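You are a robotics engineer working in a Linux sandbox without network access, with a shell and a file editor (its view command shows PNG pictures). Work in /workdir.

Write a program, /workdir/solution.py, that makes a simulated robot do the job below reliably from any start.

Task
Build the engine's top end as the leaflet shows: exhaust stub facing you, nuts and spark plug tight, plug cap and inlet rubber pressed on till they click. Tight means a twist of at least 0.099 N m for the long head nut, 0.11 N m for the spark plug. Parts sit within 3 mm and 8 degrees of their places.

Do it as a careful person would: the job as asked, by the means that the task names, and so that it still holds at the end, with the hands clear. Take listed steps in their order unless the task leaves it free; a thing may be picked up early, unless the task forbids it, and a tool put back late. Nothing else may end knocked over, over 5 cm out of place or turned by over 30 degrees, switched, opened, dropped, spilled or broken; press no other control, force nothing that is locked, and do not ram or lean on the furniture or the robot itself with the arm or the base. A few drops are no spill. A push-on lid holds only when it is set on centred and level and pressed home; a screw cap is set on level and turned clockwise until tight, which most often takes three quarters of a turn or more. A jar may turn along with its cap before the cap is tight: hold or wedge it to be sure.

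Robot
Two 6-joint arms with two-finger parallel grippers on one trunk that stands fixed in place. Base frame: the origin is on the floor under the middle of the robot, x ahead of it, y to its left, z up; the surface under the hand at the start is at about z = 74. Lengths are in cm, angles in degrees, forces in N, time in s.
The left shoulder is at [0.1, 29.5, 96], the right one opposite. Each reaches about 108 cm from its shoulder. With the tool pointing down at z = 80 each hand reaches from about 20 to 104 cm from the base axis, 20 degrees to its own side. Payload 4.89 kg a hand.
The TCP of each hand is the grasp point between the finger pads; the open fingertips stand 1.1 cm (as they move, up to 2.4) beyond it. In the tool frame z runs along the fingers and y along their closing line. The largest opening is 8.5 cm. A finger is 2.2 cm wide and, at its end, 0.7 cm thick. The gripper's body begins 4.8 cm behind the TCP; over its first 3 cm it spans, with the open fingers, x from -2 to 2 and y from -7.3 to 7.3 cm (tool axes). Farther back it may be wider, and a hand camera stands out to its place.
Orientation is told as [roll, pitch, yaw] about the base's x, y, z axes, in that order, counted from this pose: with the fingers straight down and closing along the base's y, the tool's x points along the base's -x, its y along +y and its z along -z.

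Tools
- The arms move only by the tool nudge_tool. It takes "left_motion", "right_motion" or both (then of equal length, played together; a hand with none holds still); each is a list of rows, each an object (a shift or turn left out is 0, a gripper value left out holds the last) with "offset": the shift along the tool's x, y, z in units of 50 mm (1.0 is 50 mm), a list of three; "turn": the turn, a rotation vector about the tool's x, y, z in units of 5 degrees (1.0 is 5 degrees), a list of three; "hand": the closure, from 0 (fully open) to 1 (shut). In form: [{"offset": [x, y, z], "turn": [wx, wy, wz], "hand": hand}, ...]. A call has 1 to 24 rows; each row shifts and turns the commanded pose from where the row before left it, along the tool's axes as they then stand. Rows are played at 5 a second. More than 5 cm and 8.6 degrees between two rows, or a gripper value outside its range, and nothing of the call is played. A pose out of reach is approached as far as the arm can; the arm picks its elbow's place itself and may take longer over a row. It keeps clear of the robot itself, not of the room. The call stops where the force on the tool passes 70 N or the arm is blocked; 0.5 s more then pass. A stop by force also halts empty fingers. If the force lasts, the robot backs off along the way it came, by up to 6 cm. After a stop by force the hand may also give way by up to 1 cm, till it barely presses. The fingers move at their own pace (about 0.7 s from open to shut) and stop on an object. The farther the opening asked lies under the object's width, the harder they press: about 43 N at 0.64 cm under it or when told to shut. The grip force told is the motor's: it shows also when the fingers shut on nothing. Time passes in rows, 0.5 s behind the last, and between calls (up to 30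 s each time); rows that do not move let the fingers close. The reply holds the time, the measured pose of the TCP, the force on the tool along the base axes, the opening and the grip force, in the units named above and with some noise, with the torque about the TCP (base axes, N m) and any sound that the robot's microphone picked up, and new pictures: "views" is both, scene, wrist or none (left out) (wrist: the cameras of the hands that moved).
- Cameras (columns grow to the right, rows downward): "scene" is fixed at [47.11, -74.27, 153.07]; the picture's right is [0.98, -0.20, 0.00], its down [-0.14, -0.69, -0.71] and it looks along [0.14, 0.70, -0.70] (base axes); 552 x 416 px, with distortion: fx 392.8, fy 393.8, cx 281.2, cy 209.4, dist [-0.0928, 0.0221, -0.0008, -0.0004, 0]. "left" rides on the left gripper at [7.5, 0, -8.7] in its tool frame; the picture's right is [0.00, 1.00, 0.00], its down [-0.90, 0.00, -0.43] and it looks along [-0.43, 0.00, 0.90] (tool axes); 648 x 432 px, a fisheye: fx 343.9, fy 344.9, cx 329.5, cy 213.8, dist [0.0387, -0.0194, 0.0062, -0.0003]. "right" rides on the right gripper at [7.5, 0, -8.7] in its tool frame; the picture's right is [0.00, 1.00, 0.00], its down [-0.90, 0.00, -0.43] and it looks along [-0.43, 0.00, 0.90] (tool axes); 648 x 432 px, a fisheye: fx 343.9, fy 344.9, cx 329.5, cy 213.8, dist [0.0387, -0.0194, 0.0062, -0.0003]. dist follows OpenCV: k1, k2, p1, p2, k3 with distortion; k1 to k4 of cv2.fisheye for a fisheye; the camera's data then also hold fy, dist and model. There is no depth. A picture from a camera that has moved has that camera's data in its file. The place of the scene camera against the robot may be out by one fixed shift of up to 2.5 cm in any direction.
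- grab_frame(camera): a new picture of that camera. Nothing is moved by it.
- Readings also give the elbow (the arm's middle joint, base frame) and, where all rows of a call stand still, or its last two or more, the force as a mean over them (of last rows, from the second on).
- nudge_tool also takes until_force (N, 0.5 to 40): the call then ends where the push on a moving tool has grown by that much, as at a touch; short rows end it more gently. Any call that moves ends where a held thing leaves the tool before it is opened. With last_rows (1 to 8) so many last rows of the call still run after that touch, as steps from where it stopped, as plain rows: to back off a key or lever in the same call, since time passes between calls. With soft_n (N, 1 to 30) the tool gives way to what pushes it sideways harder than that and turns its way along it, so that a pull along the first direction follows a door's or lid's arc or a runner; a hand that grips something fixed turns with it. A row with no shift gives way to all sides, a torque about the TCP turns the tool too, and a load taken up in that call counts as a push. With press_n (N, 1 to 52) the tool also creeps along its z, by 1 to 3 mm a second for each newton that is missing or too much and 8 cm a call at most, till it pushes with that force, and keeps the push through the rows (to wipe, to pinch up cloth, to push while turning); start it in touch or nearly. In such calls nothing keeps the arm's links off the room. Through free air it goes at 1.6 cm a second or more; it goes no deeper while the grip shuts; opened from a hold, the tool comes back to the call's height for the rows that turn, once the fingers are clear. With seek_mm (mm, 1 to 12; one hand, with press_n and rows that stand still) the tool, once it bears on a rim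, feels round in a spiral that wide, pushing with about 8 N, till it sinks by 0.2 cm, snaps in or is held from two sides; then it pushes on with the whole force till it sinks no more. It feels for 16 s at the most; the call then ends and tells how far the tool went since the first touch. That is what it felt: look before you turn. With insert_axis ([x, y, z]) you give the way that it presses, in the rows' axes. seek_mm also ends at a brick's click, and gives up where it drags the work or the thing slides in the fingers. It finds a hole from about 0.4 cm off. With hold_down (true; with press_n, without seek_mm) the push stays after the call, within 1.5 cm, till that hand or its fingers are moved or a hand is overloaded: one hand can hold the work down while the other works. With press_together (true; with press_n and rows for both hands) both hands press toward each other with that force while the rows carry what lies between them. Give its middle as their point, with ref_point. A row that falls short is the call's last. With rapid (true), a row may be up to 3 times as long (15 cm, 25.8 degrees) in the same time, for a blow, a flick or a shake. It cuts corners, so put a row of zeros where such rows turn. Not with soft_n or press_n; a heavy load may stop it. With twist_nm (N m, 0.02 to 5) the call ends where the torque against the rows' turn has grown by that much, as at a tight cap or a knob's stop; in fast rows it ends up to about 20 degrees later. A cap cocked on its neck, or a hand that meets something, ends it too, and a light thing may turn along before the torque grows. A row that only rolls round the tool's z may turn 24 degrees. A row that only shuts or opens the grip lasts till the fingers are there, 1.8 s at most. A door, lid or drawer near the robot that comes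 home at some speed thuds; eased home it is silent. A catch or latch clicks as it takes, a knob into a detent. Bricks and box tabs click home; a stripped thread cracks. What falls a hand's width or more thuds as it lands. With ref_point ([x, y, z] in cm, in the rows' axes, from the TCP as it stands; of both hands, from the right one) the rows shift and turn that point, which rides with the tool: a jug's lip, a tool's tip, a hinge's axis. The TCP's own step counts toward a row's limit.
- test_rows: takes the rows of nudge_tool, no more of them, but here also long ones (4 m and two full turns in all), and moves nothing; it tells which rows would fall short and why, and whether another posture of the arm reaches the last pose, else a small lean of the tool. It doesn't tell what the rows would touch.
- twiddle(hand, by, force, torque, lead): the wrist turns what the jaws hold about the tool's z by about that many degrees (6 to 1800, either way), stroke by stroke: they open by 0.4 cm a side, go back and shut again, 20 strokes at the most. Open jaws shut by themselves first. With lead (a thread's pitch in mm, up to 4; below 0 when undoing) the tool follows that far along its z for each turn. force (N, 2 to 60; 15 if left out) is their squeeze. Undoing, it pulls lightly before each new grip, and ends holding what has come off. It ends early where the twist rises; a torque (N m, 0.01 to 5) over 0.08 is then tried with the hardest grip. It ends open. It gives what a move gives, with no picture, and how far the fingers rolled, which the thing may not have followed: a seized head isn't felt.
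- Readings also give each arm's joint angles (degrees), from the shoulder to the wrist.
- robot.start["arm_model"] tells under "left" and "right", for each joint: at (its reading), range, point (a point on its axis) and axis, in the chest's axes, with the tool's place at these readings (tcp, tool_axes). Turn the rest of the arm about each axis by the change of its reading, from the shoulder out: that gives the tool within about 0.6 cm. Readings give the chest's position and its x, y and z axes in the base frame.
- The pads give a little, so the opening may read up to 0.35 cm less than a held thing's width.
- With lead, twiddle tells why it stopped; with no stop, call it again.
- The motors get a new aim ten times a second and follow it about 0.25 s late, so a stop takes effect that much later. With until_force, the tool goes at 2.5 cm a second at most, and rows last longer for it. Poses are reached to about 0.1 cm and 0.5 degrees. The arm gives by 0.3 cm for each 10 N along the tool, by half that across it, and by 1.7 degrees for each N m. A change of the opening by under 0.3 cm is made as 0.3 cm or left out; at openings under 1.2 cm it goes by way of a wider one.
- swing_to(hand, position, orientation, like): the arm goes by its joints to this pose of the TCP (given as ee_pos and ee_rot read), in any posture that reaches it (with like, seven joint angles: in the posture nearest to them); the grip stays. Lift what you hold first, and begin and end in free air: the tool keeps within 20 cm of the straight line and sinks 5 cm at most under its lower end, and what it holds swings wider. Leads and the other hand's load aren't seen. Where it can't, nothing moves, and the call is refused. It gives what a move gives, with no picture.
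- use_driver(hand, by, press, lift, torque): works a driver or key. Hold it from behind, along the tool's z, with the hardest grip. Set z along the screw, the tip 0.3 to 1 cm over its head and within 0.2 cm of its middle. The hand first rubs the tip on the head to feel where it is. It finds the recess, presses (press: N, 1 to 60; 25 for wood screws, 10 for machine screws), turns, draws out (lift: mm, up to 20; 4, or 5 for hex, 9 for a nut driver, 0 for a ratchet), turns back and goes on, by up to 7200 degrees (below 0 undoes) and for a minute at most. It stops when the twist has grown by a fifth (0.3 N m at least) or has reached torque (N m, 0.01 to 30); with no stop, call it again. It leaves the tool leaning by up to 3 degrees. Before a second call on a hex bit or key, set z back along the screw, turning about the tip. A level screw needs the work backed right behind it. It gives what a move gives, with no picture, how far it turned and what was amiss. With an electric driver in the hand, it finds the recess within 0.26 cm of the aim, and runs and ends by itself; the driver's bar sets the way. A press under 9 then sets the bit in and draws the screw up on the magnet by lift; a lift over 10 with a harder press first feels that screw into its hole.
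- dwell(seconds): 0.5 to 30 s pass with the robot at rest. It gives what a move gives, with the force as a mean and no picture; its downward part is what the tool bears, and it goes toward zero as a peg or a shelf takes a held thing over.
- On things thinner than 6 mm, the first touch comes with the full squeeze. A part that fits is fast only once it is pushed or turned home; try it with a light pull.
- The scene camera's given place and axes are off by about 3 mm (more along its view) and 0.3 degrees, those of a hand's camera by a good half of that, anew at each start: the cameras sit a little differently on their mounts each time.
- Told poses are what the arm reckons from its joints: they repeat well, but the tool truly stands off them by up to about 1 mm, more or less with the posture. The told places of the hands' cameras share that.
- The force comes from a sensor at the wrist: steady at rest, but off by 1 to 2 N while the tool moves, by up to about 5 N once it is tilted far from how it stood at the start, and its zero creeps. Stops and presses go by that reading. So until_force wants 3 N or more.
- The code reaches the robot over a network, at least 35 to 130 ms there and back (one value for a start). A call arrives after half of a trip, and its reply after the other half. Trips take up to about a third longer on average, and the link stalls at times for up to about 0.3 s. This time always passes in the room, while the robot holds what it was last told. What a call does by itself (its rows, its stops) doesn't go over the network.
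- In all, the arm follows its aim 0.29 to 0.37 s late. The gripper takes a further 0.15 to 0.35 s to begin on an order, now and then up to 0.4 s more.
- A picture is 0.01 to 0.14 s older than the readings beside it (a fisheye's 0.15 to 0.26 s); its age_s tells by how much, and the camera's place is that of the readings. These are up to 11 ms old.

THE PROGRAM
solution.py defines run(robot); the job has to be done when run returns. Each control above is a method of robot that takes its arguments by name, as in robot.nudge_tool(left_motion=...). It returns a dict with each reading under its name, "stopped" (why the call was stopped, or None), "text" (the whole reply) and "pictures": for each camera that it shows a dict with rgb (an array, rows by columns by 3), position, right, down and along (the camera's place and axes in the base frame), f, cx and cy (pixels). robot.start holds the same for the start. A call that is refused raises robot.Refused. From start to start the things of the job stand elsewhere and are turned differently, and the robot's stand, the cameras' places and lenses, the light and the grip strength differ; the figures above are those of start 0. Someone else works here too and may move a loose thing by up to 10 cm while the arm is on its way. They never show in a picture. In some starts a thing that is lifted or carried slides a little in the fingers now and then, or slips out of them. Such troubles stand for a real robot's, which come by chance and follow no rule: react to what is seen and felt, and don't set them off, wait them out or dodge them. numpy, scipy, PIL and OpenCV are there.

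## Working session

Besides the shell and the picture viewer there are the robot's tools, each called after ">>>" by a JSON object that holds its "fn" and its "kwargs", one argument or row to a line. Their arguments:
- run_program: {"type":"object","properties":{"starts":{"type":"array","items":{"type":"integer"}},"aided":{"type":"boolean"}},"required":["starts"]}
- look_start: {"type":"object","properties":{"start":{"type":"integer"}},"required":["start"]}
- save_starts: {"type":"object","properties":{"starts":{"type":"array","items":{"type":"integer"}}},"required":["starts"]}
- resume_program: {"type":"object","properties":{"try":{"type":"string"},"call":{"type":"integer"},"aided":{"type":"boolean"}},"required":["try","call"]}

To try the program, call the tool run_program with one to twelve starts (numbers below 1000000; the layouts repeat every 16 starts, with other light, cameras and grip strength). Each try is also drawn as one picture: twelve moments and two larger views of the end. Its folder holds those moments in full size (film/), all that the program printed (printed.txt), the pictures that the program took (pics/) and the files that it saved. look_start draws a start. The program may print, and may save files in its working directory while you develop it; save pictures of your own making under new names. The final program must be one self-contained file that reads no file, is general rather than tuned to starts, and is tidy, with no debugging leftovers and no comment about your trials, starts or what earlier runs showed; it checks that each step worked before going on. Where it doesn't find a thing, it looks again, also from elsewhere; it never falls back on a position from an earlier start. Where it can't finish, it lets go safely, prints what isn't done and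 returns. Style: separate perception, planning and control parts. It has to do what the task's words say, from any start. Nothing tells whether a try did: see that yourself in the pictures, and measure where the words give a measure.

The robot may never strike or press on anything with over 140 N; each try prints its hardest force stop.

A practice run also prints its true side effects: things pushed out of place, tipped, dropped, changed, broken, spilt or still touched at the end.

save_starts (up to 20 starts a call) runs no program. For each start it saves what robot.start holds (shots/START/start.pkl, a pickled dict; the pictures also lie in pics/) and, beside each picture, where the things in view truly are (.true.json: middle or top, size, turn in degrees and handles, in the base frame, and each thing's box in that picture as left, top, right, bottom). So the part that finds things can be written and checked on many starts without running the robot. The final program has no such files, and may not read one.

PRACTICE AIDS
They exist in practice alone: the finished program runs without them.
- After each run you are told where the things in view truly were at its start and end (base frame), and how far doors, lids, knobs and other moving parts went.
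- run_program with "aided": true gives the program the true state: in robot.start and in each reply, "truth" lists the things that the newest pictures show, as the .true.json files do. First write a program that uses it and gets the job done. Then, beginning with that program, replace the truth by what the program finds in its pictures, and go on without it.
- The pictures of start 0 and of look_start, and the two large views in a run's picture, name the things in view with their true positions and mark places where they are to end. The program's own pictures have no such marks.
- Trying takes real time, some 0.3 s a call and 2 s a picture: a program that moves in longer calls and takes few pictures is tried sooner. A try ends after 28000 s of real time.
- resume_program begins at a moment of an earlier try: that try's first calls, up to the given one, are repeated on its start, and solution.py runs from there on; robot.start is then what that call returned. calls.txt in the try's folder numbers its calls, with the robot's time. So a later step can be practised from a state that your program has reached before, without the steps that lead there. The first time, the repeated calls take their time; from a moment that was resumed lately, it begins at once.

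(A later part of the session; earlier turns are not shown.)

```bash
cd /workdir && cat src/d_find.py
```

```text
# ======================================================================================
# Perception: finding the things of the job
# ======================================================================================

def measure_mount(views):
    """The camera's pose in the tool frame, from pictures that show the fully open fingers."""
    fitter = EdgeFitter(open_pad_edges(), views, riding=True, hand=False)
    rough = fitter.search([np.eye(4)], lattice(0.5, 0.05, (-0.4, -0.2, 0, 0.2, 0.4)), 1.0)[0][1]
    fit = fitter.refine(rough, (0.3, 0.3, 0.3, 0.15, 0.15, 0.15), (3, 2, 2, 1.5), about=CAMERA_MOUNT[:3, 3])
    return inverse(fit.pose) @ inverse(views[0].tool) @ views[0].camera


@dataclass(eq=False)
class Thing:
    kind: Kind
    pose: np.ndarray
    contrast: float = 1.0  # how its colour stands out
    support: float = 1.0   # the share of its edges that were seen
    fitted: bool = False

    @property
    def belief(self):
        return self.contrast * self.support

    @property
    def small(self):
        """Whether it is light enough to give way to a finger."""
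        return not self.fitted and (self.kind.radius > 0 or self.kind is WASHER)

    @property
    def middle(self):
        return apply(self.pose, (0, 0, self.kind.height / 2))


class World:
    """What is known of the table and the things on it."""

    def __init__(self, table):
        self.table, self.outline, self.things = table, None, []

    def inland(self, spot):
        """How far a spot lies within the table's outline."""
        return np.inf if self.outline is None else cv2.pointPolygonTest(self.outline, (float(spot[0]), float(spot[1])), True)

    @property
    def engine(self):
        return self.loose(ENGINE)[0].pose

    def loose(self, kind):
        return [thing for thing in self.things if thing.kind is kind and not thing.fitted]

    def placed(self, without=()):
        return [(thing.kind.shape, thing.pose) for thing in self.things if thing not in without]

    def relief(self, without=()):
        """All that may hide a thing which lies on the table or on a slab."""
        return [(thing.kind.shape.relief if thing.kind in (ENGINE, BOARD, RACK) else thing.kind.shape, thing.pose)
                for thing in self.things if thing not in without]

    def floor(self, spots):
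        """The height of the table, or of the slab on it, at these spots (x, y)."""
        spots = np.asarray(spots, float)[..., :2]
        heights = np.full(spots.shape[:-1], self.table)
        for thing in self.things:
            if thing.kind in (ENGINE, BOARD, RACK):
                local = (spots - thing.pose[:2, 3]) @ thing.pose[:2, :2]
                on = np.all((local > thing.kind.patch.min(0)) & (local < thing.kind.patch.max(0)), -1)
                heights = np.where(on, self.table + thing.kind.patch_height, heights)
        return heights


class Mosaic:
    """Views laid onto a level grid, in which patches of a kind's colour are looked for."""

    STEP = 0.25

    def __init__(self, views, low, high, table):
        self.views = views
        self.grid = np.stack(np.meshgrid(*(np.arange(a, b, self.STEP) for a, b in zip(low, high)), indexing='ij'), -1)
        self.hands = [view.covered_by([(hand_shape(view.width), view.tool)]) for view in views]
        around = pose(np.r_[np.add(low, high) / 2, table])
        self.shades = []
        for view, hand in zip(views, self.hands):
            uv = view.project(apply(around, lattice(45, 1.5)))
            uv = uv[view.inside(uv) & (sample(hand, uv) == 0)]
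            self.shades.append(view.shades(np.r_[uv, [view.centre]]))

    def layer(self, cue, heights, hiders):
        """The cue's mean over the views at these heights, and how well each cell is seen (0 to 1)."""
        points = np.dstack([self.grid, np.broadcast_to(heights, self.grid.shape[:2])])
        total, seen = 0.0, 1e-6
        for view, hand, shades in zip(self.views, self.hands, self.shades):
            clear = 1 - cv2.dilate(hand | view.covered_by(hiders), np.ones((3, 3))).astype(np.float32)
            uv = view.project(points)
            weight = sample(clear, uv) * view.inside(uv) * (2000 / np.sum((points - view.eye) ** 2, -1)) ** 1.5
            total = total + weight * sample(cue(*shades.transpose(2, 0, 1)).astype(np.float32), uv)
            seen = seen + weight
        return (total / seen).astype(np.float32), (seen / (seen + 0.3)).astype(np.float32)

    def table_outline(self, table):
        """The rectangle round the largest plain area."""
        plain = ndimage.binary_opening(self.layer(greyish, table, [])[0] > 0.55, np.ones((9, 9)))
        labels, count = ndimage.label(plain)
        if count:
            cells = self.grid[labels == 1 + np.argmax(np.bincount(labels.flat)[1:])]
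            return cv2.boxPoints(cv2.minAreaRect(cells.astype(np.float32)))
        return None

    def patches(self, kind, heights, hiders):
        """Where the kind's patch stands out most from its surroundings, as (contrast, x, y, yaw)."""
        layer, seen = self.layer(kind.cue, heights + kind.patch_height, hiders)
        size = np.linalg.norm(kind.patch, axis=1).max()
        moat = round(0.45 * kind.radius / self.STEP)
        rim = moat + int(np.clip(0.6 * size, 0.75, 1.75) / self.STEP)
        half = int(size / self.STEP) + rim + 1
        bearings = np.degrees(np.arctan2(*np.mgrid[-half:half + 1, -half:half + 1]))
        bands = [np.abs(wrap(bearings - a, 180)) < 23 for a in (0, 45, 90, 135)] if kind.yaws is ROUND else [1]

        def mean(kernel, slack):
            kernel = kernel / kernel.sum()
            return cv2.filter2D(layer * seen, -1, kernel) / (cv2.filter2D(seen, -1, kernel) + slack)
        contrasts = []
        for yaw in kind.yaws:
            corners = kind.patch @ turn(Z, yaw)[:2, :2].T / self.STEP + half
            inside = cv2.fillConvexPoly(np.zeros(bearings.shape, np.float32), np.round(8 * corners[:, ::-1]).astype(np.int32), 1, shift=3)
            away = ndimage.distance_transform_edt(1 - inside)
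            around = ((away > moat + 0.2) & (away < rim + 0.2)).astype(np.float32)
            contrasts.append(mean(inside, 0.15) - np.max([mean(around * band, 0.01) for band in bands], 0))
        best, turned = np.max(contrasts, 0), np.take(kind.yaws, np.argmax(contrasts, 0))
        tops = (best == ndimage.maximum_filter(best, int(max(size, 1.2) / self.STEP) * 2 - 1)) & (best > 0.04)
        return sorted(zip(best[tops], *self.grid[tops].T, turned[tops]), reverse=True)


def rests(kind, world, x, y, yaw):
    """For each way in which a thing may rest on a level floor, its poses with its patch at x, y and turned by yaw."""
    floor = float(world.floor((x, y)))
    if not kind.radius:
        heights = [world.table] if kind.height == 0 else [floor] + [world.table + RAIL_TOP] * (kind.height < 0.5)
        alike = range(0, int(kind.period), 360 if kind.yaws is FACING else kind.yaws.stop)
        return [[upright((x, y, z), yaw + a) for z in heights for a in alike]]
    turns = range(0, 180, 20) if kind.yaws is ROUND else (-12, 0, 12)
    ends = (0, 180) if kind in (PLUG, CAP) else (0,)
    on_side = [upright((x, y, floor), yaw + a + end) @ lying(kind.height, kind.radius) for a in turns for end in ends]
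    on_end = [upright((x, y, floor), a) for a in np.arange(0, kind.period, 20)]
    return [on_side] if kind is PLUG else [on_side, on_end]


def views_of(point, views, hiders, most):
    """The nearest views that show a point."""
    def shows(view):
        spot = np.array([point])
        return view.inside(view.project(spot), 15)[0] and not view.behind_hand(spot)[0] and not hidden_by(hiders, spot, view.eye)[0]
    return sorted(filter(shows, views), key=lambda view: np.linalg.norm(view.eye - point))[:most]


def best_fit(fitter, starts, reach, freedom, heights=(0.0,)):
    """The best fit that grows from any of the starting poses, each of which may be off by `reach`."""
    pixel = np.mean([np.linalg.norm(view.eye - (view.tool @ starts[0] if fitter.riding else starts[0])[:3, 3]) / view.focal[0]
                     for view in fitter.views])
    blur = 1.5 if reach < 20 * pixel else 3.0
    rough = fitter.search(starts, lattice(reach, max(1.4 * blur * pixel, reach / 14), heights), blur, keep=3)
    return max((fitter.refine(place, freedom) for score, place in rough if score > 0.8 * rough[0][0] - 1e-9),
               key=lambda fit: fit.support)


def leanings(kind, place):
    """A pose tipped about its middle, a little and a little more, to all sides."""
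    middle = pose(apply(place, (0, 0, kind.height / 2)))
    ways = range(0, 360, 45) if place[2, 2] > 0.7 else (heading(place[:3, 2]) + a for a in (90, 270))
    return [place] + [middle @ turn(level(way), lean) @ inverse(middle) @ place for way in ways for lean in (11, 23)]


def fit_loose(kind, views, world, spot, reach, hiders):
    """Fits a thing that rests near spot (x, y, yaw): on a level floor, or leaning if that suits the pictures better."""
    fitter = EdgeFitter(kind.shape, views, kind.tint, hiders)
    fits = [best_fit(fitter, starts, reach, (0.5, 0.5, 0.03, 0.3, 0.3, 8)) for starts in rests(kind, world, *spot)]
    best = max(fits, key=lambda fit: fit.support)
    if kind.radius and best.support < 0.85:
        leaning = max((best_fit(fitter, leanings(kind, fit.pose), 0.6, (0.5, 0.5, 0.4, 8, 8, 8), (-0.6, -0.3, 0, 0.3, 0.6))
                       for fit in fits), key=lambda fit: fit.support)
        if leaning.support > best.support + 0.1 and leaning.pose[2, 3] > world.table:
            return leaning
    return best


def detect(kind, mosaic, world, most):
    """Things that may be of this kind and are not known yet, the likeliest first."""
    ignored = [thing for thing in world.things if thing.kind in (BOARD, RACK) and kind.height < 0.5]
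    hiders = world.relief(ignored)
    heights = world.floor(mosaic.grid) if kind.radius else world.table + (RAIL_TOP if kind.height == 0.2 else 0)
    things = []
    patches = [patch for patch in mosaic.patches(kind, heights, hiders) if kind is LEAFLET or world.inland(patch[1:3]) > 0]
    for contrast, x, y, yaw in patches[:most]:
        views = views_of((x, y, world.floor((x, y)) + kind.patch_height + 0.3), mosaic.views, hiders, 4)
        if views:
            fit = fit_loose(kind, views, world, (x, y, yaw), {ENGINE: 5, LEAFLET: 8}.get(kind, 1.2), hiders)
            thing = Thing(kind, fit.pose, contrast, fit.support)
            if all(shape.distance(apply(inverse(place), [thing.middle]))[0] > 0.7 * kind.radius or not kind.radius for shape, place in hiders):
                things.append(thing)
    return sorted(things, key=lambda thing: -thing.belief)


def is_sure(thing):
    """Whether a find from close views can be trusted."""
    return thing.support > 0.45 and (thing.belief > 0.1 or not thing.small)


def fit_again(thing, view, world):
    """The fit of a known thing that is seen from a new place, near where it was."""
    fitter = EdgeFitter(thing.kind.shape, [view], thing.kind.tint, world.relief([thing]))
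    return best_fit(fitter, [thing.pose], 0.4, (0.2, 0.2, 0.005, 0.1, 0.1, 1))


def fit_held(kind, view, hold):
    """The fit of a held part in the tool frame: near `hold`, unless the picture shows that it has slid."""
    fitter = EdgeFitter(SQUEEZED_RUBBER if kind is RUBBER else kind.shape, [view], kind.tint, riding=True)
    if kind is RUBBER:
        hold = hold @ turn(Z, heading(hold[1]) - 90)
    holds = [hold @ turn(Z, a) for a in ((0, 15, 30, 45) if kind.period == 60 else (0,))]
    steady = max((fitter.refine(place, (0.15, 0.03, 0.01, 0.5, 1, 0.5), (3, 2, 2, 1.5)) for place in holds),
                 key=lambda fit: fit.support)
    pads = shift(z=fingertip(view.width) - 0.5)
    starts = [pads @ turn(Y, a) @ inverse(pads) @ steady.pose for a in range(-24, 25, 6)]
    rough = fitter.search(starts, lattice(1.2, 0.1)[:, [0, 2, 1]], 1.0, keep=3)
    slid = max((fitter.refine(place, (0.3, 0.03, 0.3, 0.5, 5, 0.5)) for _, place in rough), key=lambda fit: fit.support)
    return slid if slid.support > steady.support + 0.12 else steady


def fit_engine(views, world, hiders=()):
    """The fit of the crankcase with the barrel and the head as far as they are on."""
    body = [thing for thing in world.things if thing.kind is ENGINE or thing.fitted and thing.kind in (BARREL, HEAD)]
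    shape = Assembly([(thing.kind.shape, inverse(world.engine) @ thing.pose) for thing in body])
    fitter = EdgeFitter(shape, views, others=world.placed(body) + list(hiders))
    return best_fit(fitter, [world.engine], 0.5, (0.3, 0.3, 0.01, 0.03, 0.03, 0.3))


def fit_on_engine(place, frame, views, world):
    """The fit, in the crankcase's frame, of a part that sits anywhere on its guide; `frame` is its pose at height 0."""
    engine = fit_engine(views, world, [(place.kind.shape, world.engine @ shift(z=place.seat) @ frame)]).pose
    others = [(shape, engine @ inverse(world.engine) @ where) for shape, where in world.placed()]
    fitter = EdgeFitter(place.kind.shape, views, place.kind.tint, others)
    starts = [engine @ shift(z=height) @ frame @ turn(Z, a) for a in ((0, 20, 40) if place.kind.period == 60 else (0,))
              for height in np.arange(place.seat, place.entry + 0.3, 0.25)]
    rough = fitter.search(starts, lattice(0.1, 0.1), 1.0, keep=3)
    fit = max((fitter.refine(start, (0.1, 0.1, 0.2, 3, 3, 3), (3, 2, 2, 1.5)) for _, start in rough), key=lambda fit: fit.support)
    return replace(fit, pose=inverse(engine) @ fit.pose)
```

```bash
cd /workdir && cat src/e_plan1.py src/e_plan2_sight.py
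```

```text
# ======================================================================================
# Planning: the arms' kinematics, and ways that keep clear of things
# ======================================================================================

def swept_angle(start, end, axis):
    return np.arctan2(np.sum(np.cross(start, end) * axis, -1), np.sum(start * end, -1))


class Kinematics:
    """An arm whose joints 2 to 4 are parallel, in the posture family (elbow up) in which it starts."""

    MARGINS = np.array([5, 5, 8, 6, 6, 3])

    def __init__(self, model, chest):
        real = [i for i, (low, high) in enumerate(model['range']) if high > low]
        self.real = real
        self.rest = np.array(model['at'], float)[real]
        self.low, self.high = np.array(model['range'], float)[real].T
        self.points = apply(chest, np.array(model['point'])[real])
        self.axes = unit(np.array(model['axis'])[real] @ chest[:3, :3].T)
        self.tool = chest @ pose(model['tcp'], nearest_rotation(np.array(model['tool_axes']).T))
        self.wrist = self.points[5] + self.axes[5] * ((self.points[4] - self.points[5]) @ self.axes[5])
        elbow, forearm_end, knuckle = self.points[2:5]
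        spheres = [(1, *(self.points[1] + k * (elbow - self.points[0])), 7.0) for k in (0.5, 0.75, 1)]
        spheres += [(2, *(elbow + k * (forearm_end - elbow)), 5.5) for k in np.linspace(0, 1, 8)]
        spheres += [(3, *((forearm_end + knuckle) / 2), 5.5), (3, *knuckle, 6.0), (4, *((knuckle + self.wrist) / 2), 5.0),
                    (4, *self.wrist, 6.0), (4, *(self.wrist + 5 * self.tool[:3, 2]), 4.8)]
        self.spheres = np.array(spheres)

    def links(self, joints):
        """How each link has moved from where it was at the start, for rows of joint angles."""
        angles = np.radians(np.atleast_2d(joints) - self.rest)
        motion, motions = np.eye(4), []
        for point, axis, angle in zip(self.points, self.axes, angles.T):
            step = np.tile(np.eye(4), (len(angle), 1, 1))
            step[:, :3, :3] = Rotation.from_rotvec(angle[:, None] * axis).as_matrix()
            step[:, :3, 3] = point - step[:, :3, :3] @ point
            motion = motion @ step
            motions.append(motion)
        return np.stack(motions, 1)

    def tools(self, joints):
        return self.links(joints)[:, 5] @ self.tool

    def body(self, joints, hand):
        """Centres and radii of spheres that cover the arm and the spheres `hand` on its tool."""
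        links = self.links(joints)
        frames = np.concatenate([links[:, self.spheres[:, 0].astype(int)],
                                 np.repeat(links[:, 5:] @ self.tool, len(hand), 1)], 1)
        spheres = np.vstack([self.spheres[:, 1:], hand])
        return np.einsum('nsij,sj->nsi', frames[..., :3, :3], spheres[:, :3]) + frames[..., :3, 3], spheres[:, 3]

    def solve(self, tools):
        """Joint angles for each tool pose; a row of NaN where the arm does not get there."""
        tools = np.concatenate([self.tool[None], np.reshape(tools, (-1, 4, 4))])
        across, along = tools[:, :3, 0], tools[:, :3, 2]
        wrist = tools[:, :3, :3] @ apply(inverse(self.tool), self.wrist) + tools[:, :3, 3] - self.points[0]
        bearing = np.arctan2(wrist[:, 1], wrist[:, 0])
        side = np.sign(np.cross(wrist[0], self.axes[1])[2])
        with np.errstate(invalid='ignore'):
            slew = bearing + side * np.arccos(wrist[0] @ self.axes[1] / np.hypot(wrist[:, 0], wrist[:, 1]))
            normal = np.c_[np.cos(slew), np.sin(slew), np.zeros(len(slew))]
            link = self.wrist - self.points[4]
            fifth = unit(np.cross(normal, along))
            fifth *= np.sign(fifth[0] @ link)

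            def in_plane(vectors):
                return np.sum(vectors * np.cross(Z, normal), 1) + 1j * vectors[..., 2]
            reach = in_plane(wrist - np.linalg.norm(link) * fifth)
            upper = in_plane(self.points[2] - self.points[0])[0]
            fore = reach[0] - upper
            bend = np.arccos((abs(reach) ** 2 - abs(upper) ** 2 - abs(fore) ** 2) / (2 * abs(upper * fore)))
            bend = np.sign(np.angle(fore / upper)) * (bend - bend[0])
            lift = np.angle(reach / (upper + fore * np.exp(1j * bend)))
            angles = np.c_[slew, lift, bend, np.angle(in_plane(fifth)) - lift - bend,
                           swept_angle(normal, along, fifth), swept_angle(fifth, across, along)]
            senses = np.sign(np.sum(self.axes * [Z, normal[0], normal[0], normal[0], fifth[0], along[0]], 1))
            middle = (self.low + self.high) / 2
            joints = middle + wrap(self.rest + np.degrees(angles[1:] - angles[0]) * senses - middle)
            good = np.all((joints >= self.low + self.MARGINS) & (joints <= self.high - self.MARGINS), 1)
            good &= np.abs(np.sum(normal * along, 1))[1:] < 0.95
        return np.where(good[:, None], joints, np.nan)


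class Obstacles:
    """The table, things given as (shape, pose), and spheres."""

    def __init__(self, table, things, centres=np.zeros((0, 3)), radii=np.zeros(0)):
        self.table, self.things, self.centres, self.radii = table, things, centres, radii

    def clearance(self, centres, radii, enough=4.0):
        """For each row of spheres, its least distance from anything, up to `enough`."""
        least = np.minimum((centres[..., 2] - radii - self.table).min(1), enough)
        for shape, place in self.things:
            least = np.minimum(least, (shape.distance(apply(inverse(place), centres), radii + enough) - radii).min(1))
        for centre, radius in zip(self.centres, self.radii):
            least = np.minimum(least, (np.linalg.norm(centres - centre, axis=-1) - radii).min(1) - radius)
        return least


class Planner:
    """Plans for one arm, whose tool carries the spheres `hand`, among obstacles."""

    WEIGHTS = np.array([1.5, 1.3, 1, 0.6, 0.5, 0.3])

    def __init__(self, kinematics, hand, obstacles):
        self.kinematics, self.hand, self.obstacles = kinematics, hand, obstacles

    def clearance(self, joints):
        joints = np.atleast_2d(joints)
        result = np.full(len(joints), -np.inf)
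        reached = ~np.isnan(joints).any(1)
        if reached.any():
            result[reached] = self.obstacles.clearance(*self.kinematics.body(joints[reached], self.hand))
        return result

    def room_at(self, tools):
        """The clearance at each tool pose; minus infinity out of reach."""
        return self.clearance(self.kinematics.solve(tools))

    def room_along(self, tools):
        """The least clearance along a run of tool poses that the joints can follow without a jump."""
        joints = self.kinematics.solve(tools)
        if np.isnan(joints).any() or np.abs(np.diff(joints, axis=0)).max(initial=0) > 60:
            return -np.inf
        return float(self.clearance(joints).min())

    def free(self, start, end, margins):
        """Whether the straight way between two postures keeps margins that grow from both ends on."""
        count = int(np.abs((end - start) * self.WEIGHTS).max() / 1.5) + 2
        joints = np.linspace(start, end, count)
        tips = self.kinematics.tools(joints)[:, :3, 3]
        wanted = np.minimum.reduce([np.full(count, 3.0),
                                    margins[0] + 0.25 * np.linalg.norm(tips - tips[0], axis=1),
                                    margins[1] + 0.25 * np.linalg.norm(tips - tips[-1], axis=1)])
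        return bool(np.all(self.clearance(joints) >= wanted - 0.05))

    def route(self, start, end):
        """Postures from start to end with free straight ways between them, or None."""
        rooms = np.minimum(self.clearance([start, end]), 3.0)
        first, last = rooms - 0.2 * np.abs(rooms) - 0.05
        if self.free(start, end, (first, last)):
            return [start, end]
        exits = self.detours(start, first)
        entries = self.detours(end, last)
        for out, back in sorted(itertools.product(exits, entries), key=lambda pair: self.length(start, *pair, end))[:150]:
            if self.free(out, back, (first if out is start else 3.0, last if back is end else 3.0)):
                return [start] + [q for q in (out, back) if q is not start and q is not end] + [end]
        return None

    def detours(self, joints, margin):
        """The posture itself, and freely reached postures above it and nearer to the arm's base."""
        tool = self.kinematics.tools(joints)[0]
        inward = unit((self.kinematics.points[0] - tool[:3, 3]) * [1, 1, 0])
        offsets = [up * Z + back * inward + aside * np.cross(Z, inward)
                   for up in (0, 8, 16, 26, 36) for back in (0, 8, 18, 30) for aside in (-12, 0, 12)]
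        trials = self.kinematics.solve([moved(tool, offset) for offset in offsets])
        trials = trials[self.clearance(trials) >= 3.0]
        return [joints] + [q for q in trials if self.free(joints, q, (margin, 3.0))]

    @classmethod
    def length(cls, *postures):
        return float(np.linalg.norm(np.diff(postures, axis=0) * cls.WEIGHTS, axis=1).sum())


# ======================================================================================
# Planning: where to look from
# ======================================================================================

def camera_poses(eyes, target, aside=6.0):
    """Camera poses at each eye, in every roll, with the target a little off the middle, away from the fingers."""
    cameras = []
    for eye in eyes:
        ahead = unit(target - eye)
        for roll in range(0, 360, 30):
            right = unit(np.cross(level(roll), ahead))
            cameras.append(pose(eye, np.c_[right, np.cross(ahead, right), ahead]))
    return np.array(cameras) @ turn(X, -aside)


def vantages(planner, mount, joints, target, eyes, costs, hiders=()):
    """Tool poses from which the camera has a free sight of the target, the handiest first."""
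    eyes, costs = np.asarray(eyes), np.asarray(costs, float)
    rim = target + np.r_[[np.zeros(3)], np.c_[circle(0.9, corners=4), np.zeros(4)]]
    costs = costs + [3 * np.mean(hidden_by(hiders, rim, eye)) for eye in eyes]
    tools = camera_poses(eyes, target) @ inverse(mount)
    postures = planner.kinematics.solve(tools)
    costs = np.repeat(costs, len(tools) // len(eyes)) + np.linalg.norm((postures - joints) * Planner.WEIGHTS, axis=1) / 200
    order = [i for i in np.argsort(costs) if np.isfinite(costs[i])]
    for first in range(0, len(order), 40):
        batch = order[first:first + 40]
        yield from (tools[i] for i, room in zip(batch, planner.clearance(postures[batch])) if room >= 2.0)


def close_eyes(target, distance, taken):
    """Places for the camera round a target, with their costs; those far from the views already taken are cheap."""
    eyes, costs = [], []
    for farther, slant, bearing in itertools.product((0, 4, 9), (12, 25, 38, 50), range(0, 360, 30)):
        way = apply(turn(level(bearing), slant), Z)
        apart = min((angle_between(way, view.eye - target) for view in taken), default=90)
        eyes.append(target + (distance + farther) * way)
        costs.append(farther / 10 + abs(slant - 25) / 50 + max(0, 38 - apart) / 12)
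    return eyes, costs
```

```bash
cd /workdir && cat src/e_plan3_grasp.py
```

```text
# ======================================================================================
# Planning: how to take a part, set it in its place and turn it
# ======================================================================================

@dataclass(frozen=True)
class Handle:
    """Where the fingers close on a part that stands upright."""
    width: float          # what the jaws close on
    height: float         # the spot between the pads ...
    depth: float          # ... and how far below it the fingers may reach
    leans: tuple          # how the fingers may lean about their closing line
    aside: float = 0.0    # a part with a bore is taken by its wall, this far from its middle
    bare: float = 0.0     # taken from the side, this much of its foot stays clear of the fingers
    squeeze: float = 0.0  # the opening asked for


HANDLES = {RUBBER: Handle(3.56, 2.1, 0.9, (0, 15, 30), bare=0.6, squeeze=3.15),
           DOWEL: Handle(1.12, 1.1, 0.85, (24, 32, 0), bare=-0.3),
           GREEN: Handle(2.23, 0.1, 0.3, (0,), aside=3.27),
           BARREL: Handle(2.77, 6.2, 0.9, (0, 10), aside=3.42),
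           COPPER: Handle(1.94, 0.1, 0.27, (0,), aside=3.03),
           HEAD: Handle(2.81, 2.05, 0.62, (0, 10, 20)),
           WASHER: Handle(1.6, 0.1, 0.52, (0, 14, 26)),
           NUT: Handle(1.4, 2.1, 1.1, (0, 15, 30), bare=0.75),
           PLUG: Handle(1.12, 4.0, 1.1, (0, 15, 30), bare=2.9),
           CAP: Handle(2.0, 3.3, 1.3, (0, 15, 30), bare=1.5)}


@dataclass
class Grip:
    part: np.ndarray        # the part's pose, or one that looks the same
    tool: np.ndarray
    width: float
    cost: float
    span: float = 0.0       # given if the part may turn as the jaws close: what they have to open round
    opening: float = 0.0
    back: np.ndarray = None  # the direction from which the hand comes

    @property
    def hold(self):
        return inverse(self.tool) @ self.part


def pinch(frame, lean, depth, width):
    """The tool closing along the frame's y on its origin, the lowest corner of the fingers `depth` below that."""
    sine, cosine = math.sin(math.radians(abs(lean))), math.cos(math.radians(lean))
    beside = min(1.1, 0.5 * depth / max(sine, 1e-6))
    beyond = (depth - beside * sine) / cosine
    return frame @ DOWN @ turn(Y, lean) @ shift(x=math.copysign(1.1 - beside, lean), z=beyond - fingertip(width))


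def both_ways(leans):
    return sorted({sign * lean for lean in leans for sign in (-1, 1)})


def standing_grips(kind, part, floor):
    handle = HANDLES[kind]
    depth = handle.depth if kind.radius else min(handle.depth, max(part[2, 3] - floor, 0) + handle.height - 0.02)
    step = 90 if handle.aside else 180 if kind is HEAD else 15
    leans = handle.leans if depth > 0.4 else [0]
    for yaw, side, lean in itertools.product(range(0, 360, step), both_ways([handle.aside]), both_ways(leans)):
        frame = part @ turn(Z, yaw) @ shift(0, side, handle.height)
        cost = 0.1 * handle.leans.index(abs(lean)) + 0.05 * (lean < 0) + 2 * abs(frame[2, 1])
        yield Grip(part, pinch(frame, lean, depth, handle.width), handle.width, cost)


def lying_grips(kind, part):
    """Grips from the side that lean toward the part's top."""
    handle, axis = HANDLES[kind], part[:3, 2]
    depth = min(kind.radius - 0.12, 1.3)
    for roll, sense, lean in itertools.product((0, -12, 12), (-1, 1), (30, 40, 20, 10, 50)):
        frame = pose(part[:3, 3], np.c_[sense * axis, unit(np.cross(Z, sense * axis)), unit(Z - axis[2] * axis)])
        lower_finger = (handle.width / 2 + 1.0) * math.sin(math.radians(abs(roll)))
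        tool = pinch(frame @ turn(X, roll), sense * lean, depth - lower_finger, handle.width)
        corners = apply(inverse(part) @ tool, [(x, 0, fingertip(handle.width)) for x in (-1.1, 1.1)])
        cost = abs(roll) / 20 + abs(lean - 33) / 60 + 0.35 * (sense > 0)
        if depth - lower_finger > 0.35:
            yield Grip(part, moved(tool, (handle.bare - corners[:, 2].min()) * axis), handle.width, cost)


def moving_grips(thing, floor):
    """Grips from all sides on a small part, which only serve to move it."""
    kind, axis = thing.kind, thing.pose[:3, 2]
    width, depth = HANDLES[kind].width, min(thing.middle[2] - floor - 0.12, 1.3)
    for yaw, lean in itertools.product(np.arange(0, 360, 22.5), both_ways(range(0, 61, 12))):
        frame = upright(thing.middle, heading(axis) + yaw)
        along = min(abs(frame[:3, 1] @ axis), 1.0)
        across = math.sqrt(1 - along ** 2)
        span = round(2 * (kind.height * along + 2 * kind.radius * across) + 0.2) / 2
        yield Grip(thing.pose, pinch(frame, lean, depth, width), width, 1 + abs(lean) / 60 + 1.5 * along * across, span)


def shunning(grips, failures):
    """The grips, dearer where they are like a tool pose that has failed."""
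    def alike(tool, other):
        return gap(tool, other)[0] < 2 and abs(tool[:3, 1] @ other[:3, 1]) > 0.92 and tool[:3, 2] @ other[:3, 2] > 0.95
    return [replace(grip, cost=grip.cost + 0.6 * sum(alike(grip.tool, other) for other in failures)) for grip in grips]


def grips_of(thing, floor):
    """The ways to take a thing for fitting, the best first. A plain tube may go on with either end."""
    kind, parts = thing.kind, [thing.pose]
    if kind in (RUBBER, DOWEL, NUT):
        parts.append(thing.pose @ shift(z=kind.height) @ turn(X, 180))
    grips = []
    for part in parts:
        if part[2, 2] > 0.7:
            grips += standing_grips(kind, part, floor)
        elif part[2, 2] > -0.7:
            grips += lying_grips(kind, part)
    return sorted(grips, key=lambda grip: grip.cost)


def way_out(tool, back, length=5.0):
    """Tool poses that rise a little and then draw back."""
    return [moved(tool, offset) for offset in (0 * Z, 0.5 * Z, *(0.8 * Z + k * length * back for k in (0, 0.3, 0.6, 1)))]


def rooms_along(planner, ways):
    """The clearance at each pose of some ways of equal length; minus infinity where the joints can't follow."""
    ways = np.asarray(ways)
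    joints = planner.kinematics.solve(ways).reshape(*ways.shape[:2], -1)
    with np.errstate(invalid='ignore'):
        joints[~(np.abs(np.diff(joints, axis=1)).max((1, 2)) < 60)] = np.nan
    return planner.clearance(joints.reshape(-1, 6)).reshape(ways.shape[:2]), joints


def strain(joints):
    """A cost for a posture in which the arm is nearly stretched out."""
    return max(0.0, 1 - joints[2] / 40)


def clear_grips(planner_for, grips, joints):
    """Those of the grips that the hand can come to, each with its opening and way, the best first.

    planner_for(widths, small) gives a planner for these openings among the large things, or among the small ones.
    """
    found = []
    for (width, span), play in itertools.product({(grip.width, grip.span) for grip in grips}, (1.4, 0.8)):
        options = [replace(grip, opening=min((span or width) + play, FULL_OPENING), back=back) for grip in grips
                   if grip.span == span for back in ([Z] if grip.tool[2, 2] < -0.99 else [Z, -grip.tool[:3, 2]])]
        ways = [way_out(grip.tool, grip.back) for grip in options]
        rooms, postures = rooms_along(planner_for((width, options[0].opening), False), ways)
        good = np.flatnonzero(rooms.min(1) > -0.06)
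        if len(good):
            crowding = rooms_along(planner_for((options[0].opening,), True), np.take(ways, good, 0))[0].min(1)
            for i, beside in zip(good, crowding):
                options[i].cost += (2 * max(0, 0.5 - rooms[i, 1:].min()) + 0.5 * (rooms[i, 0] < 0) + 0.3 * (play < 1)
                                    + 1.5 * ramp(-beside, -0.4, 0.2) + 0.5 * strain(postures[i, 0])
                                    + Planner.length(joints, postures[i, -1]) / 1500)
                found.append(options[i])
    return sorted(found, key=lambda grip: grip.cost)


@dataclass
class Setting:
    frame: np.ndarray   # the part's pose on the crankcase, at height 0
    opening: float
    back: np.ndarray
    cost: float

    def tool(self, engine, height, hold):
        return engine @ shift(z=height) @ self.frame @ inverse(hold)


HOVER = 2.0


def settings_for(planner_for, place, engine, hold, width, joints):
    """The ways in which a held part can be lowered into its place and let go, the best first."""
    kind = place.kind
    tips = [(0, 0)] + [(way, lean) for lean in {WASHER: (6, 12), COPPER: (3,), GREEN: (3,)}.get(kind, ()) for way in range(-45, 46, 45)]
    frames = [(shift(*place.spot) @ turn(level(way + 270), lean) @ turn(Z, yaw), lean / 12)
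              for way, lean in tips for yaw in np.arange(0, 360, 15 if kind.period < 90 else kind.period)]
    opening = width + (1.3 if HANDLES[kind].aside or kind is RUBBER else 0.9)
    options, ways = [], []
    for frame, cost in frames:
        setting = Setting(frame, opening, Z, cost)
        down = [setting.tool(engine, height, hold) for height in np.linspace(place.entry + HOVER, place.release, 5)]
        for back in [Z] + ([-down[-1][:3, 2]] if kind.radius else []):
            options.append(replace(setting, back=back))
            ways.append(down + [moved(down[-1], k * back) for k in (1.5, 3, 5)])
    rooms, postures = rooms_along(planner_for((width, opening), False), ways)
    found = []
    for setting, room, posture in zip(options, rooms, postures):
        if room.min() > -0.06:
            setting.cost += (2 * max(0, 0.5 - room.min()) + 0.1 * max(0, 1.5 - room[-1]) + 0.5 * strain(posture[0])
                             + Planner.length(joints, posture[0]) / 1000)
            found.append(setting)
    return sorted(found, key=lambda setting: setting.cost)


def direct_grips(planner_for, grips, place, engine, joints):
    """Those of the clear grips in which the part can go straight to its place, the best first."""
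    costs, found = {}, []
    for grip in grips:
        alike = tuple(np.round(grip.hold[:3, 0 if place.kind.period == 360 else 2:], 1).flat)
        if alike not in costs:
            settings = settings_for(planner_for, place, engine, grip.hold, grip.width, joints)
            costs[alike] = settings[0].cost if settings else None
        if costs[alike] is not None:
            found.append(replace(grip, cost=grip.cost + costs[alike]))
    return sorted(found, key=lambda grip: grip.cost)


def free_spots(world, near, size):
    """Spots on the bare table, clear of its edge and of the things on it, the nearest first."""
    spots = np.r_[near[:2], world.table] + lattice(45, 3)
    room = np.min([shape.distance(apply(inverse(place), spots + height * Z)) - 0.3 * height
                   for shape, place in world.placed() for height in (0.5, 4, 8)]
                  + [[world.inland(spot) - 2 for spot in spots]], 0) - size
    costs = np.linalg.norm(spots - near, axis=1) / 30 + np.maximum(6 - room, 0)
    return [spots[i] for i in np.argsort(costs) if room[i] > 1.5]


def grips_at(spot, grip, floor):
    """A grip that was made on a floor at this height, carried over to a spot and turned in several ways."""
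    foot = apply(grip.tool, (0, 0, fingertip(grip.width)))
    moves = (upright(spot, yaw) @ shift(-foot[0], -foot[1], -floor) for yaw in range(0, 360, 45))
    return [replace(grip, part=move @ grip.part, tool=move @ grip.tool, cost=0.0) for move in moves]


def seated_grips(thing):
    """Grips on the end of a seated dowel, whose stud passes beside the hand."""
    width = HANDLES[DOWEL].width
    return [Grip(thing.pose, pinch(thing.pose @ turn(Z, yaw) @ shift(z=1.55), lean, 0.5, width), width, abs(abs(lean) - 26) / 60)
            for yaw in range(0, 360, 15) for lean in both_ways((22, 30, 40))]


def pushes_for(planner_for, thing, joints):
    """Tool poses with the fingertips just above a part's top, the best first."""
    width = 2.2 if thing.kind is RUBBER else 0.0
    top = thing.pose @ shift(z=thing.kind.height + 1.5)
    options = [Grip(thing.pose, top @ turn(Z, yaw) @ DOWN @ turn(Y, lean) @ shift(x=0.8 * np.sign(lean), z=-fingertip(width)),
                    width, abs(lean) / 15, opening=width, back=Z) for yaw in range(0, 360, 30) for lean in both_ways((0, 8, 16, 25))]
    ways = [[moved(push.tool, -1.8 * Z)] + way_out(push.tool, Z) for push in options]
    rooms, postures = rooms_along(planner_for((width,), False), ways)
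    return sorted((replace(push, cost=push.cost + strain(posture[-1]) + Planner.length(joints, posture[-1]) / 1000)
                   for push, room, posture in zip(options, rooms, postures) if room.min() > 0), key=lambda push: push.cost)


@dataclass(frozen=True)
class Thread:
    """How a part is screwed on."""
    flats: float   # its width across the flats
    height: float  # how far above its seat the fingers end
    pace: float    # degrees a row

    @property
    def opening(self):
        return self.flats * 2 / math.sqrt(3) + 0.9


THREADS = {NUT: Thread(1.3, 1.8, 24.0), PLUG: Thread(2.1, 1.7, 15.0)}


@dataclass
class Stroke:
    """The way of the fingers clockwise round a screwed part, by `sweep`."""
    axis: np.ndarray  # the part's frame at the stroke's start
    grip: np.ndarray  # the tool in that frame
    sweep: float
    cost: float
    back = Z

    @property
    def upright(self):
        return self.grip[2, 2] < -0.999

    def tool(self, angle):
        return self.axis @ turn(Z, -angle) @ self.grip

    def angle_of(self, tool):
        return wrap(-heading((inverse(self.axis) @ tool @ inverse(self.grip))[:3, 0]) - 60) + 60


def strokes_for(planner_for, seat, thread, joints):
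    """The strokes that can turn a part whose seat is at this pose, the best first."""
    options = [Stroke(seat @ turn(Z, start), pinch(shift(z=thread.height + 0.8), lean, 0.8, thread.flats), sweep,
                      0.3 * (lean != 0) + abs(lean) / 40 + (120 - sweep) / 60)
               for lean in both_ways((0, 8, 14, 22, 30)) for sweep in (120, 90, 60) for start in range(0, 360, 15)]
    ways = [[stroke.tool(share * (stroke.sweep + 8)) for share in np.linspace(1, 0, 9)] + way_out(stroke.tool(0), Z)[3:]
            for stroke in options]
    rooms, postures = rooms_along(planner_for((thread.flats, thread.opening), False), ways)
    return sorted((replace(stroke, cost=stroke.cost + 2 * max(0, 0.4 - room.min()) + 1.5 * max(map(strain, posture[:9]))
                           + Planner.length(joints, posture[-1]) / 1000)
                   for stroke, room, posture in zip(options, rooms, postures) if room.min() > 0), key=lambda stroke: stroke.cost)


def load_spheres(kind, hold):
    """Spheres in the tool frame that cover a held part."""
    low, high = kind.shape.box
    radius = min(0.7, kind.height / 2 + 0.2)
    spans = [np.linspace(a + 0.5 * radius, b - 0.5 * radius, math.ceil((b - a) / 2.4) + 1) for a, b in zip(low, high)]
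    points = apply(hold, list(itertools.product(*spans)))
    return np.c_[points, np.full(len(points), radius)]
```

```bash
cd /workdir && cat src/f_control.py src/g_scout.py
```

```text
# ======================================================================================
# Control: the link to the robot, one arm with its gripper and camera, and both arms
# ======================================================================================

class Setback(Exception):
    """A step did not go as it was meant to."""


class Link:
    """Calls the robot, keeps its newest readings and counts the clicks that it hears."""

    def __init__(self, robot):
        self.robot, self.readings, self.clicks = robot, dict(robot.start), 0

    def call(self, name, **arguments):
        try:
            reply = getattr(self.robot, name)(**arguments)
        except self.robot.Refused as refusal:
            raise Setback(f'{name} was refused: {refusal}') from None
        self.readings.update(reply)
        heard = ' '.join(line for line in reply['text'].splitlines() if line.startswith('heard'))
        self.clicks += 'snap' in heard or 'click' in heard
        return reply


@dataclass
class Load:
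    kind: Kind
    grip: Grip        # how and where it was taken
    hold: np.ndarray  # its pose in the tool frame
    width: float


class Arm:
    ROWS = 24

    def __init__(self, link, side):
        self.link, self.side = link, side
        start = link.readings
        chest = pose(start['chest position'], np.array(start['chest axes']).T)
        self.kinematics = Kinematics(start['arm_model'][side], chest)
        shoulder = self.kinematics.points[0]
        self.parked = self.kinematics.solve(pose(shoulder * [1, 1.1, 1] + (38, 0, 16)) @ DOWN)[0]
        self.mount = CAMERA_MOUNT
        self.aim = self.tool
        self.load = None

    def reading(self, name):
        return np.array(self.link.readings[f'{self.side}_{name}'], float)

    @property
    def tool(self):
        spin = Rotation.from_euler('xyz', self.reading('ee_rot'), degrees=True).as_matrix()
        return pose(self.reading('ee_pos'), spin) @ DOWN

    @property
    def joints(self):
        return self.reading('joint angles')[self.kinematics.real]

    @property
    def width(self):
        return float(self.reading('width'))

    @property
    def force(self):
        return self.reading('contact_force')

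    def grips(self, width, widest=0.0):
        """Whether the jaws bear on something about this wide, or up to `widest`."""
        play = 0.33 + 0.04 * width
        return width - play < self.width < max(width, widest) + play and self.reading('grasp_force') > 2

    @staticmethod
    def closure(width):
        return float(np.interp(width, [0, 0.83, 1.73, 2.52, 4.25, 6.44, 8.53], [1, 0.9, 0.8, 0.7, 0.5, 0.25, 0]))

    @staticmethod
    def row(start, end):
        step = inverse(start) @ end
        spin = Rotation.from_matrix(step[:3, :3]).as_rotvec(degrees=True)
        return {'offset': (step[:3, 3] / 5).round(8).tolist(), 'turn': (spin / 5).round(8).tolist()}

    def rows(self, tools):
        return [self.row(start, end) for start, end in zip([self.aim, *tools], tools)]

    def play(self, rows, **options):
        """Plays rows until they are through or the robot stops; gives the last reply."""
        reply = None
        for first in range(0, len(rows), self.ROWS):
            batch = rows[first:first + self.ROWS]
            reply = self.link.call('nudge_tool', **{f'{self.side}_motion': batch}, **options)
            for row in batch:
                spin = Rotation.from_rotvec(5 * np.array(row.get('turn', (0, 0, 0))), degrees=True).as_matrix()
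                self.aim = self.aim @ pose(5 * np.array(row.get('offset', (0, 0, 0))), spin)
            if reply['stopped'] or 'press_n' in options:
                self.aim = self.tool
                break
        return reply

    def trim(self):
        """Draws the reckoned aim toward the measured pose; for a tool that is at rest in free air."""
        distance, angle = gap(self.aim, self.tool)
        self.aim = blend(self.aim, self.tool, 1.0 if distance > 0.2 or angle > 0.5 else 0.35)

    @staticmethod
    def steps(start, target, step, spin=7.5):
        distance, angle = gap(start, target)
        count = max(1, math.ceil(distance / step), math.ceil(angle / spin))
        return [blend(start, target, (k + 1) / count) for k in range(count)]

    def slide(self, *targets, step=1.5, **options):
        """Goes straight from pose to pose; gives the reply."""
        tools = [self.aim]
        for target in targets:
            tools += self.steps(tools[-1], target, step)
        return self.play(self.rows(tools[1:]), **options)

    def settle(self, target, within=0.05, tries=3):
        """Comes down onto a pose, anew if the joints, which stick a little, leave the tool beside it."""
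        self.slide(target)
        for _ in range(tries):
            self.trim()
            if flat_distance(self.tool[:3, 3], target[:3, 3]) < within and gap(self.tool, target)[0] < 0.12:
                break
            self.slide(moved(target, 0.4 * Z), target)

    def follow(self, route, target, width=None):
        """Goes through the postures of a route and on to the pose `target`; jaws close first, or open last."""
        self.trim()
        tools = [self.aim]
        for start, end in zip(route, route[1:]):
            fine = self.kinematics.tools(np.linspace(start, end, 60))
            distance, angle = np.sum([gap(a, b) for a, b in zip(fine, fine[1:])], 0)
            count = math.ceil(max(distance / 3.6, angle / 6.5, np.abs(end - start)[:3].max() / 6)) + 1
            shares = np.cumsum(np.r_[0.5, np.ones(count - 1), 0.5]) / count
            for tool in self.kinematics.tools(start + shares[:, None] * (end - start)):
                tools += self.steps(tools[-1], tool, 4.8, 8.4)
        rows = self.rows(tools[1:] + self.steps(tools[-1], target, 4.8, 8.4))
        if width is not None and width < self.width:
            rows[0]['hand'] = self.closure(width)
        elif width is not None:
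            rows.append({'hand': self.closure(width)})
        reply = self.play(rows)
        self.trim()
        if not reply['stopped'] and 0.4 < gap(self.tool, target)[0] < 2:
            reply = self.slide(target)
        if reply['stopped'] or gap(self.tool, target)[0] > 1:
            raise Setback(f'the {self.side} arm did not get through ({reply["stopped"]})')

    def set_width(self, width):
        return self.play([{'hand': self.closure(width)}, {}])

    def press(self, force, rows=8, **options):
        """Pushes straight down; gives the reply."""
        return self.play([{}] * rows, press_n=force, insert_axis=(self.tool[:3, :3].T @ -Z).tolist(), **options)

    def wait(self, seconds=0.5):
        return self.link.call('dwell', seconds=seconds)

    def twist(self, point):
        """The torque on the tool about the upright through a point."""
        return float(self.reading('wrist_torque')[2] + np.cross((self.tool[:3, 3] - point) / 100, self.force)[2])

    def look(self):
        """A picture taken at rest."""
        self.wait()
        picture = self.link.call('grab_frame', camera=self.side)['pictures'][self.side]
        axes = nearest_rotation(np.array([picture['right'], picture['down'], picture['along']]).T)
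        tool = pose(self.reading('ee_pos'), axes @ CAMERA_MOUNT[:3, :3].T)
        return View(picture, tool @ self.mount, tool, self.width)


class Crew:
    """Moves the two arms among the things on the table: one at a time, while the other is parked."""

    def __init__(self, link, world):
        self.link, self.world = link, world
        self.arms = [Arm(link, side) for side in ('left', 'right')]

    def other(self, arm):
        return self.arms[arm is self.arms[0]]

    def planner(self, arm, widths, things, floor=None, parking=False):
        other = self.other(arm)
        centres, radii = other.kinematics.body(other.joints if parking else other.parked, hand_spheres(FULL_OPENING)[-4:])
        placed = [(thing.kind.shape, thing.pose) for thing in things]
        return Planner(arm.kinematics, np.vstack([hand_spheres(width) for width in widths]),
                       Obstacles(floor or self.world.table, placed, centres[0], radii + 2))

    def planners(self, arm, without=()):
        """Gives planners for some openings among the large things, or among the small ones."""
        things = [thing for thing in self.world.things if thing not in without]
        return lambda widths, small: self.planner(arm, widths, [thing for thing in things if thing.small == small],
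                                                  self.world.table - 10 * small)

    def travel(self, arm, tools, width=None, floor=None, parking=False):
        """Goes to the first of these tool poses to which there is a free way, and gives its index."""
        if not parking:
            self.park(self.other(arm))
        planner = self.planner(arm, [min(arm.width, width or arm.width)], self.world.things, floor, parking)
        if arm.load:
            planner.hand = np.vstack([planner.hand, load_spheres(arm.load.kind, arm.load.hold)])
        for index, tool in enumerate(itertools.islice(tools, 6)):
            route = planner.route(arm.joints, arm.kinematics.solve(tool)[0])
            if route:
                arm.follow(route, tool, width)
                return index
        raise Setback(f'the {arm.side} arm has no free way')

    def park(self, arm):
        if np.abs(arm.joints - arm.parked).max() > 3:
            self.travel(arm, arm.kinematics.tools(arm.parked), parking=True)


# ======================================================================================
# Control: taking the pictures that perception needs
# ======================================================================================

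TABLE = 74.0
STOCK = {ENGINE: 1, LEAFLET: 1, BOARD: 1, RACK: 1, BARREL: 1, HEAD: 1, GREEN: 1, COPPER: 1,
         RUBBER: 1, CAP: 1, NUT: 4, PLUG: 1, WASHER: 4, DOWEL: 2}


class Scout:
    """Looks for things with the hand cameras and keeps the world up to date."""

    AREA = (-34, -68), (34, 52)
    OUTLOOKS = {'left': [((-16, 0), (-26, 4)), ((14, 4), (8, 14)), ((6, 26), (0, 30)), ((-16, 26), (-24, 28))],
                'right': [((-16, -16), (-24, -18)), ((14, -10), (8, -20)), ((8, -40), (0, -42)), ((-16, -40), (-24, -42))]}

    def __init__(self, crew):
        self.crew, self.world = crew, crew.world
        self.guesses, self.blanks = [], []
        self.surveys = 0

    def view_from(self, arm, target, eyes, costs, floor=None):
        planner = self.crew.planner(arm, [FULL_OPENING], self.world.things, floor)
        tools = vantages(planner, arm.mount, arm.joints, target, eyes, costs, self.world.relief())
        self.crew.travel(arm, tools, FULL_OPENING, floor)
        return arm.look()

    def close_views(self, arm, target, distance, taken=()):
        """Two views of a point from different sides."""
        views = []
        for _ in range(2):
            views.append(self.view_from(arm, target, *close_eyes(target, distance, [*taken, *views])))
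        return views

    def overviews(self, middle):
        """Views from high up that cover the table round `middle`; each survey takes them from other places."""
        aside = 9 * min(self.surveys, 1) * level(130 * self.surveys)
        offsets = lattice(15, 5, (-3, 0, 4))
        self.surveys += 1
        views = []
        for arm in self.crew.arms:
            for target, eye in self.OUTLOOKS[arm.side]:
                with contextlib.suppress(Setback):
                    views.append((arm, self.view_from(arm, middle + (*target, 0), middle + (*eye, 40) + aside + offsets,
                                                      np.linalg.norm(offsets, axis=1) / 12, self.world.table + 27.5)))
        return views

    def begin(self):
        """Measures the cameras' seats and finds the crankcase, and then all else."""
        views = [(arm, arm.look()) for arm in self.crew.arms]
        middle = np.r_[np.mean([arm.kinematics.points[0][:2] for arm in self.crew.arms], 0) + (68, 0), self.world.table]
        engines = detect(ENGINE, Mosaic([view for _, view in views], middle[:2] - 33, middle[:2] + 33, self.world.table), self.world, 1)
        if engines and engines[0].belief > 0.05:
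            middle = engines[0].pose[:3, 3]
        for _ in range(3):
            views += self.overviews(middle)
            for arm in self.crew.arms:
                own = [view for bearer, view in views if bearer is arm]
                arm.mount = measure_mount([view for view in own if view.width > FULL_OPENING - 0.2] or own)
                for view in own:
                    view.seat(arm.mount)
            self.take_stock([view for _, view in views], middle, STOCK)
            if self.world.loose(ENGINE):
                return
        raise Setback('the crankcase was not found')

    def take_stock(self, views, middle, kinds):
        """Finds anew the loose things of these kinds; the less likely finds are kept as guesses."""
        world = self.world
        world.things = [thing for thing in world.things if thing.fitted or thing.kind not in kinds]
        self.guesses = [thing for thing in self.guesses if thing.kind not in kinds]
        mosaic = Mosaic(views, *(middle[:2] + self.AREA), world.table)
        world.outline = mosaic.table_outline(world.table)
        for kind in kinds:
            wanted = STOCK[kind] - sum(thing.kind is kind for thing in world.things)
            found = detect(kind, mosaic, world, wanted + (4 if kind.radius or kind is WASHER else 1)) if wanted > 0 else []
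            for thing in found:
                thing.contrast *= 0.4 ** sum(other is kind and flat_distance(spot, thing.middle) < 1.2 for other, spot in self.blanks)
                if not kind.height:
                    thing.pose = upright((*thing.pose[:2, 3], world.table), heading(thing.pose[:3, 0]))
            found = sorted((thing for thing in found if thing.belief > 0.04), key=lambda thing: -thing.belief)
            world.things += found[:wanted]
            self.guesses += found[wanted:]

    def candidates(self, kind):
        """Loose things that may be of this kind, the likeliest first; looks again if none is known."""
        guesses = [thing for thing in self.guesses if thing.kind is kind and thing.belief > 0.1]
        if guesses and not self.world.loose(kind):
            self.guesses.remove(guesses[0])
            self.world.things.append(guesses[0])
        if not self.world.loose(kind):
            middle = self.world.engine[:3, 3]
            self.take_stock([view for _, view in self.overviews(middle)], middle, [kind for kind in STOCK if kind.height])
        if not self.world.loose(kind):
            raise Setback(f'no {kind.name} was found')
        return sorted(self.world.loose(kind), key=lambda thing: -thing.belief)

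    def close_up(self, arm, thing):
        """Looks closely at a thing, or for it nearby if it has been moved; gives it as it is now."""
        world, views = self.world, []
        for _ in range(4):
            views += self.close_views(arm, thing.middle, (19 if thing.small else 25) + 3 * len(views), views)
            world.things.remove(thing)
            mosaic = Mosaic(views, thing.middle[:2] - 17, thing.middle[:2] + 17, world.table)
            found = min(filter(is_sure, detect(thing.kind, mosaic, world, 3)), default=None,
                        key=lambda other: flat_distance(other.middle, thing.middle) - 30 * other.belief)
            if not found and len(views) > 2:
                self.blanks.append((thing.kind, thing.middle))
                break
            world.things.append(found or thing)
            if found and flat_distance(found.middle, thing.middle) < 2.5:
                return found
            if found:
                thing, views = found, []
        raise Setback(f'the {thing.kind.name} is not where it seemed to be')
```

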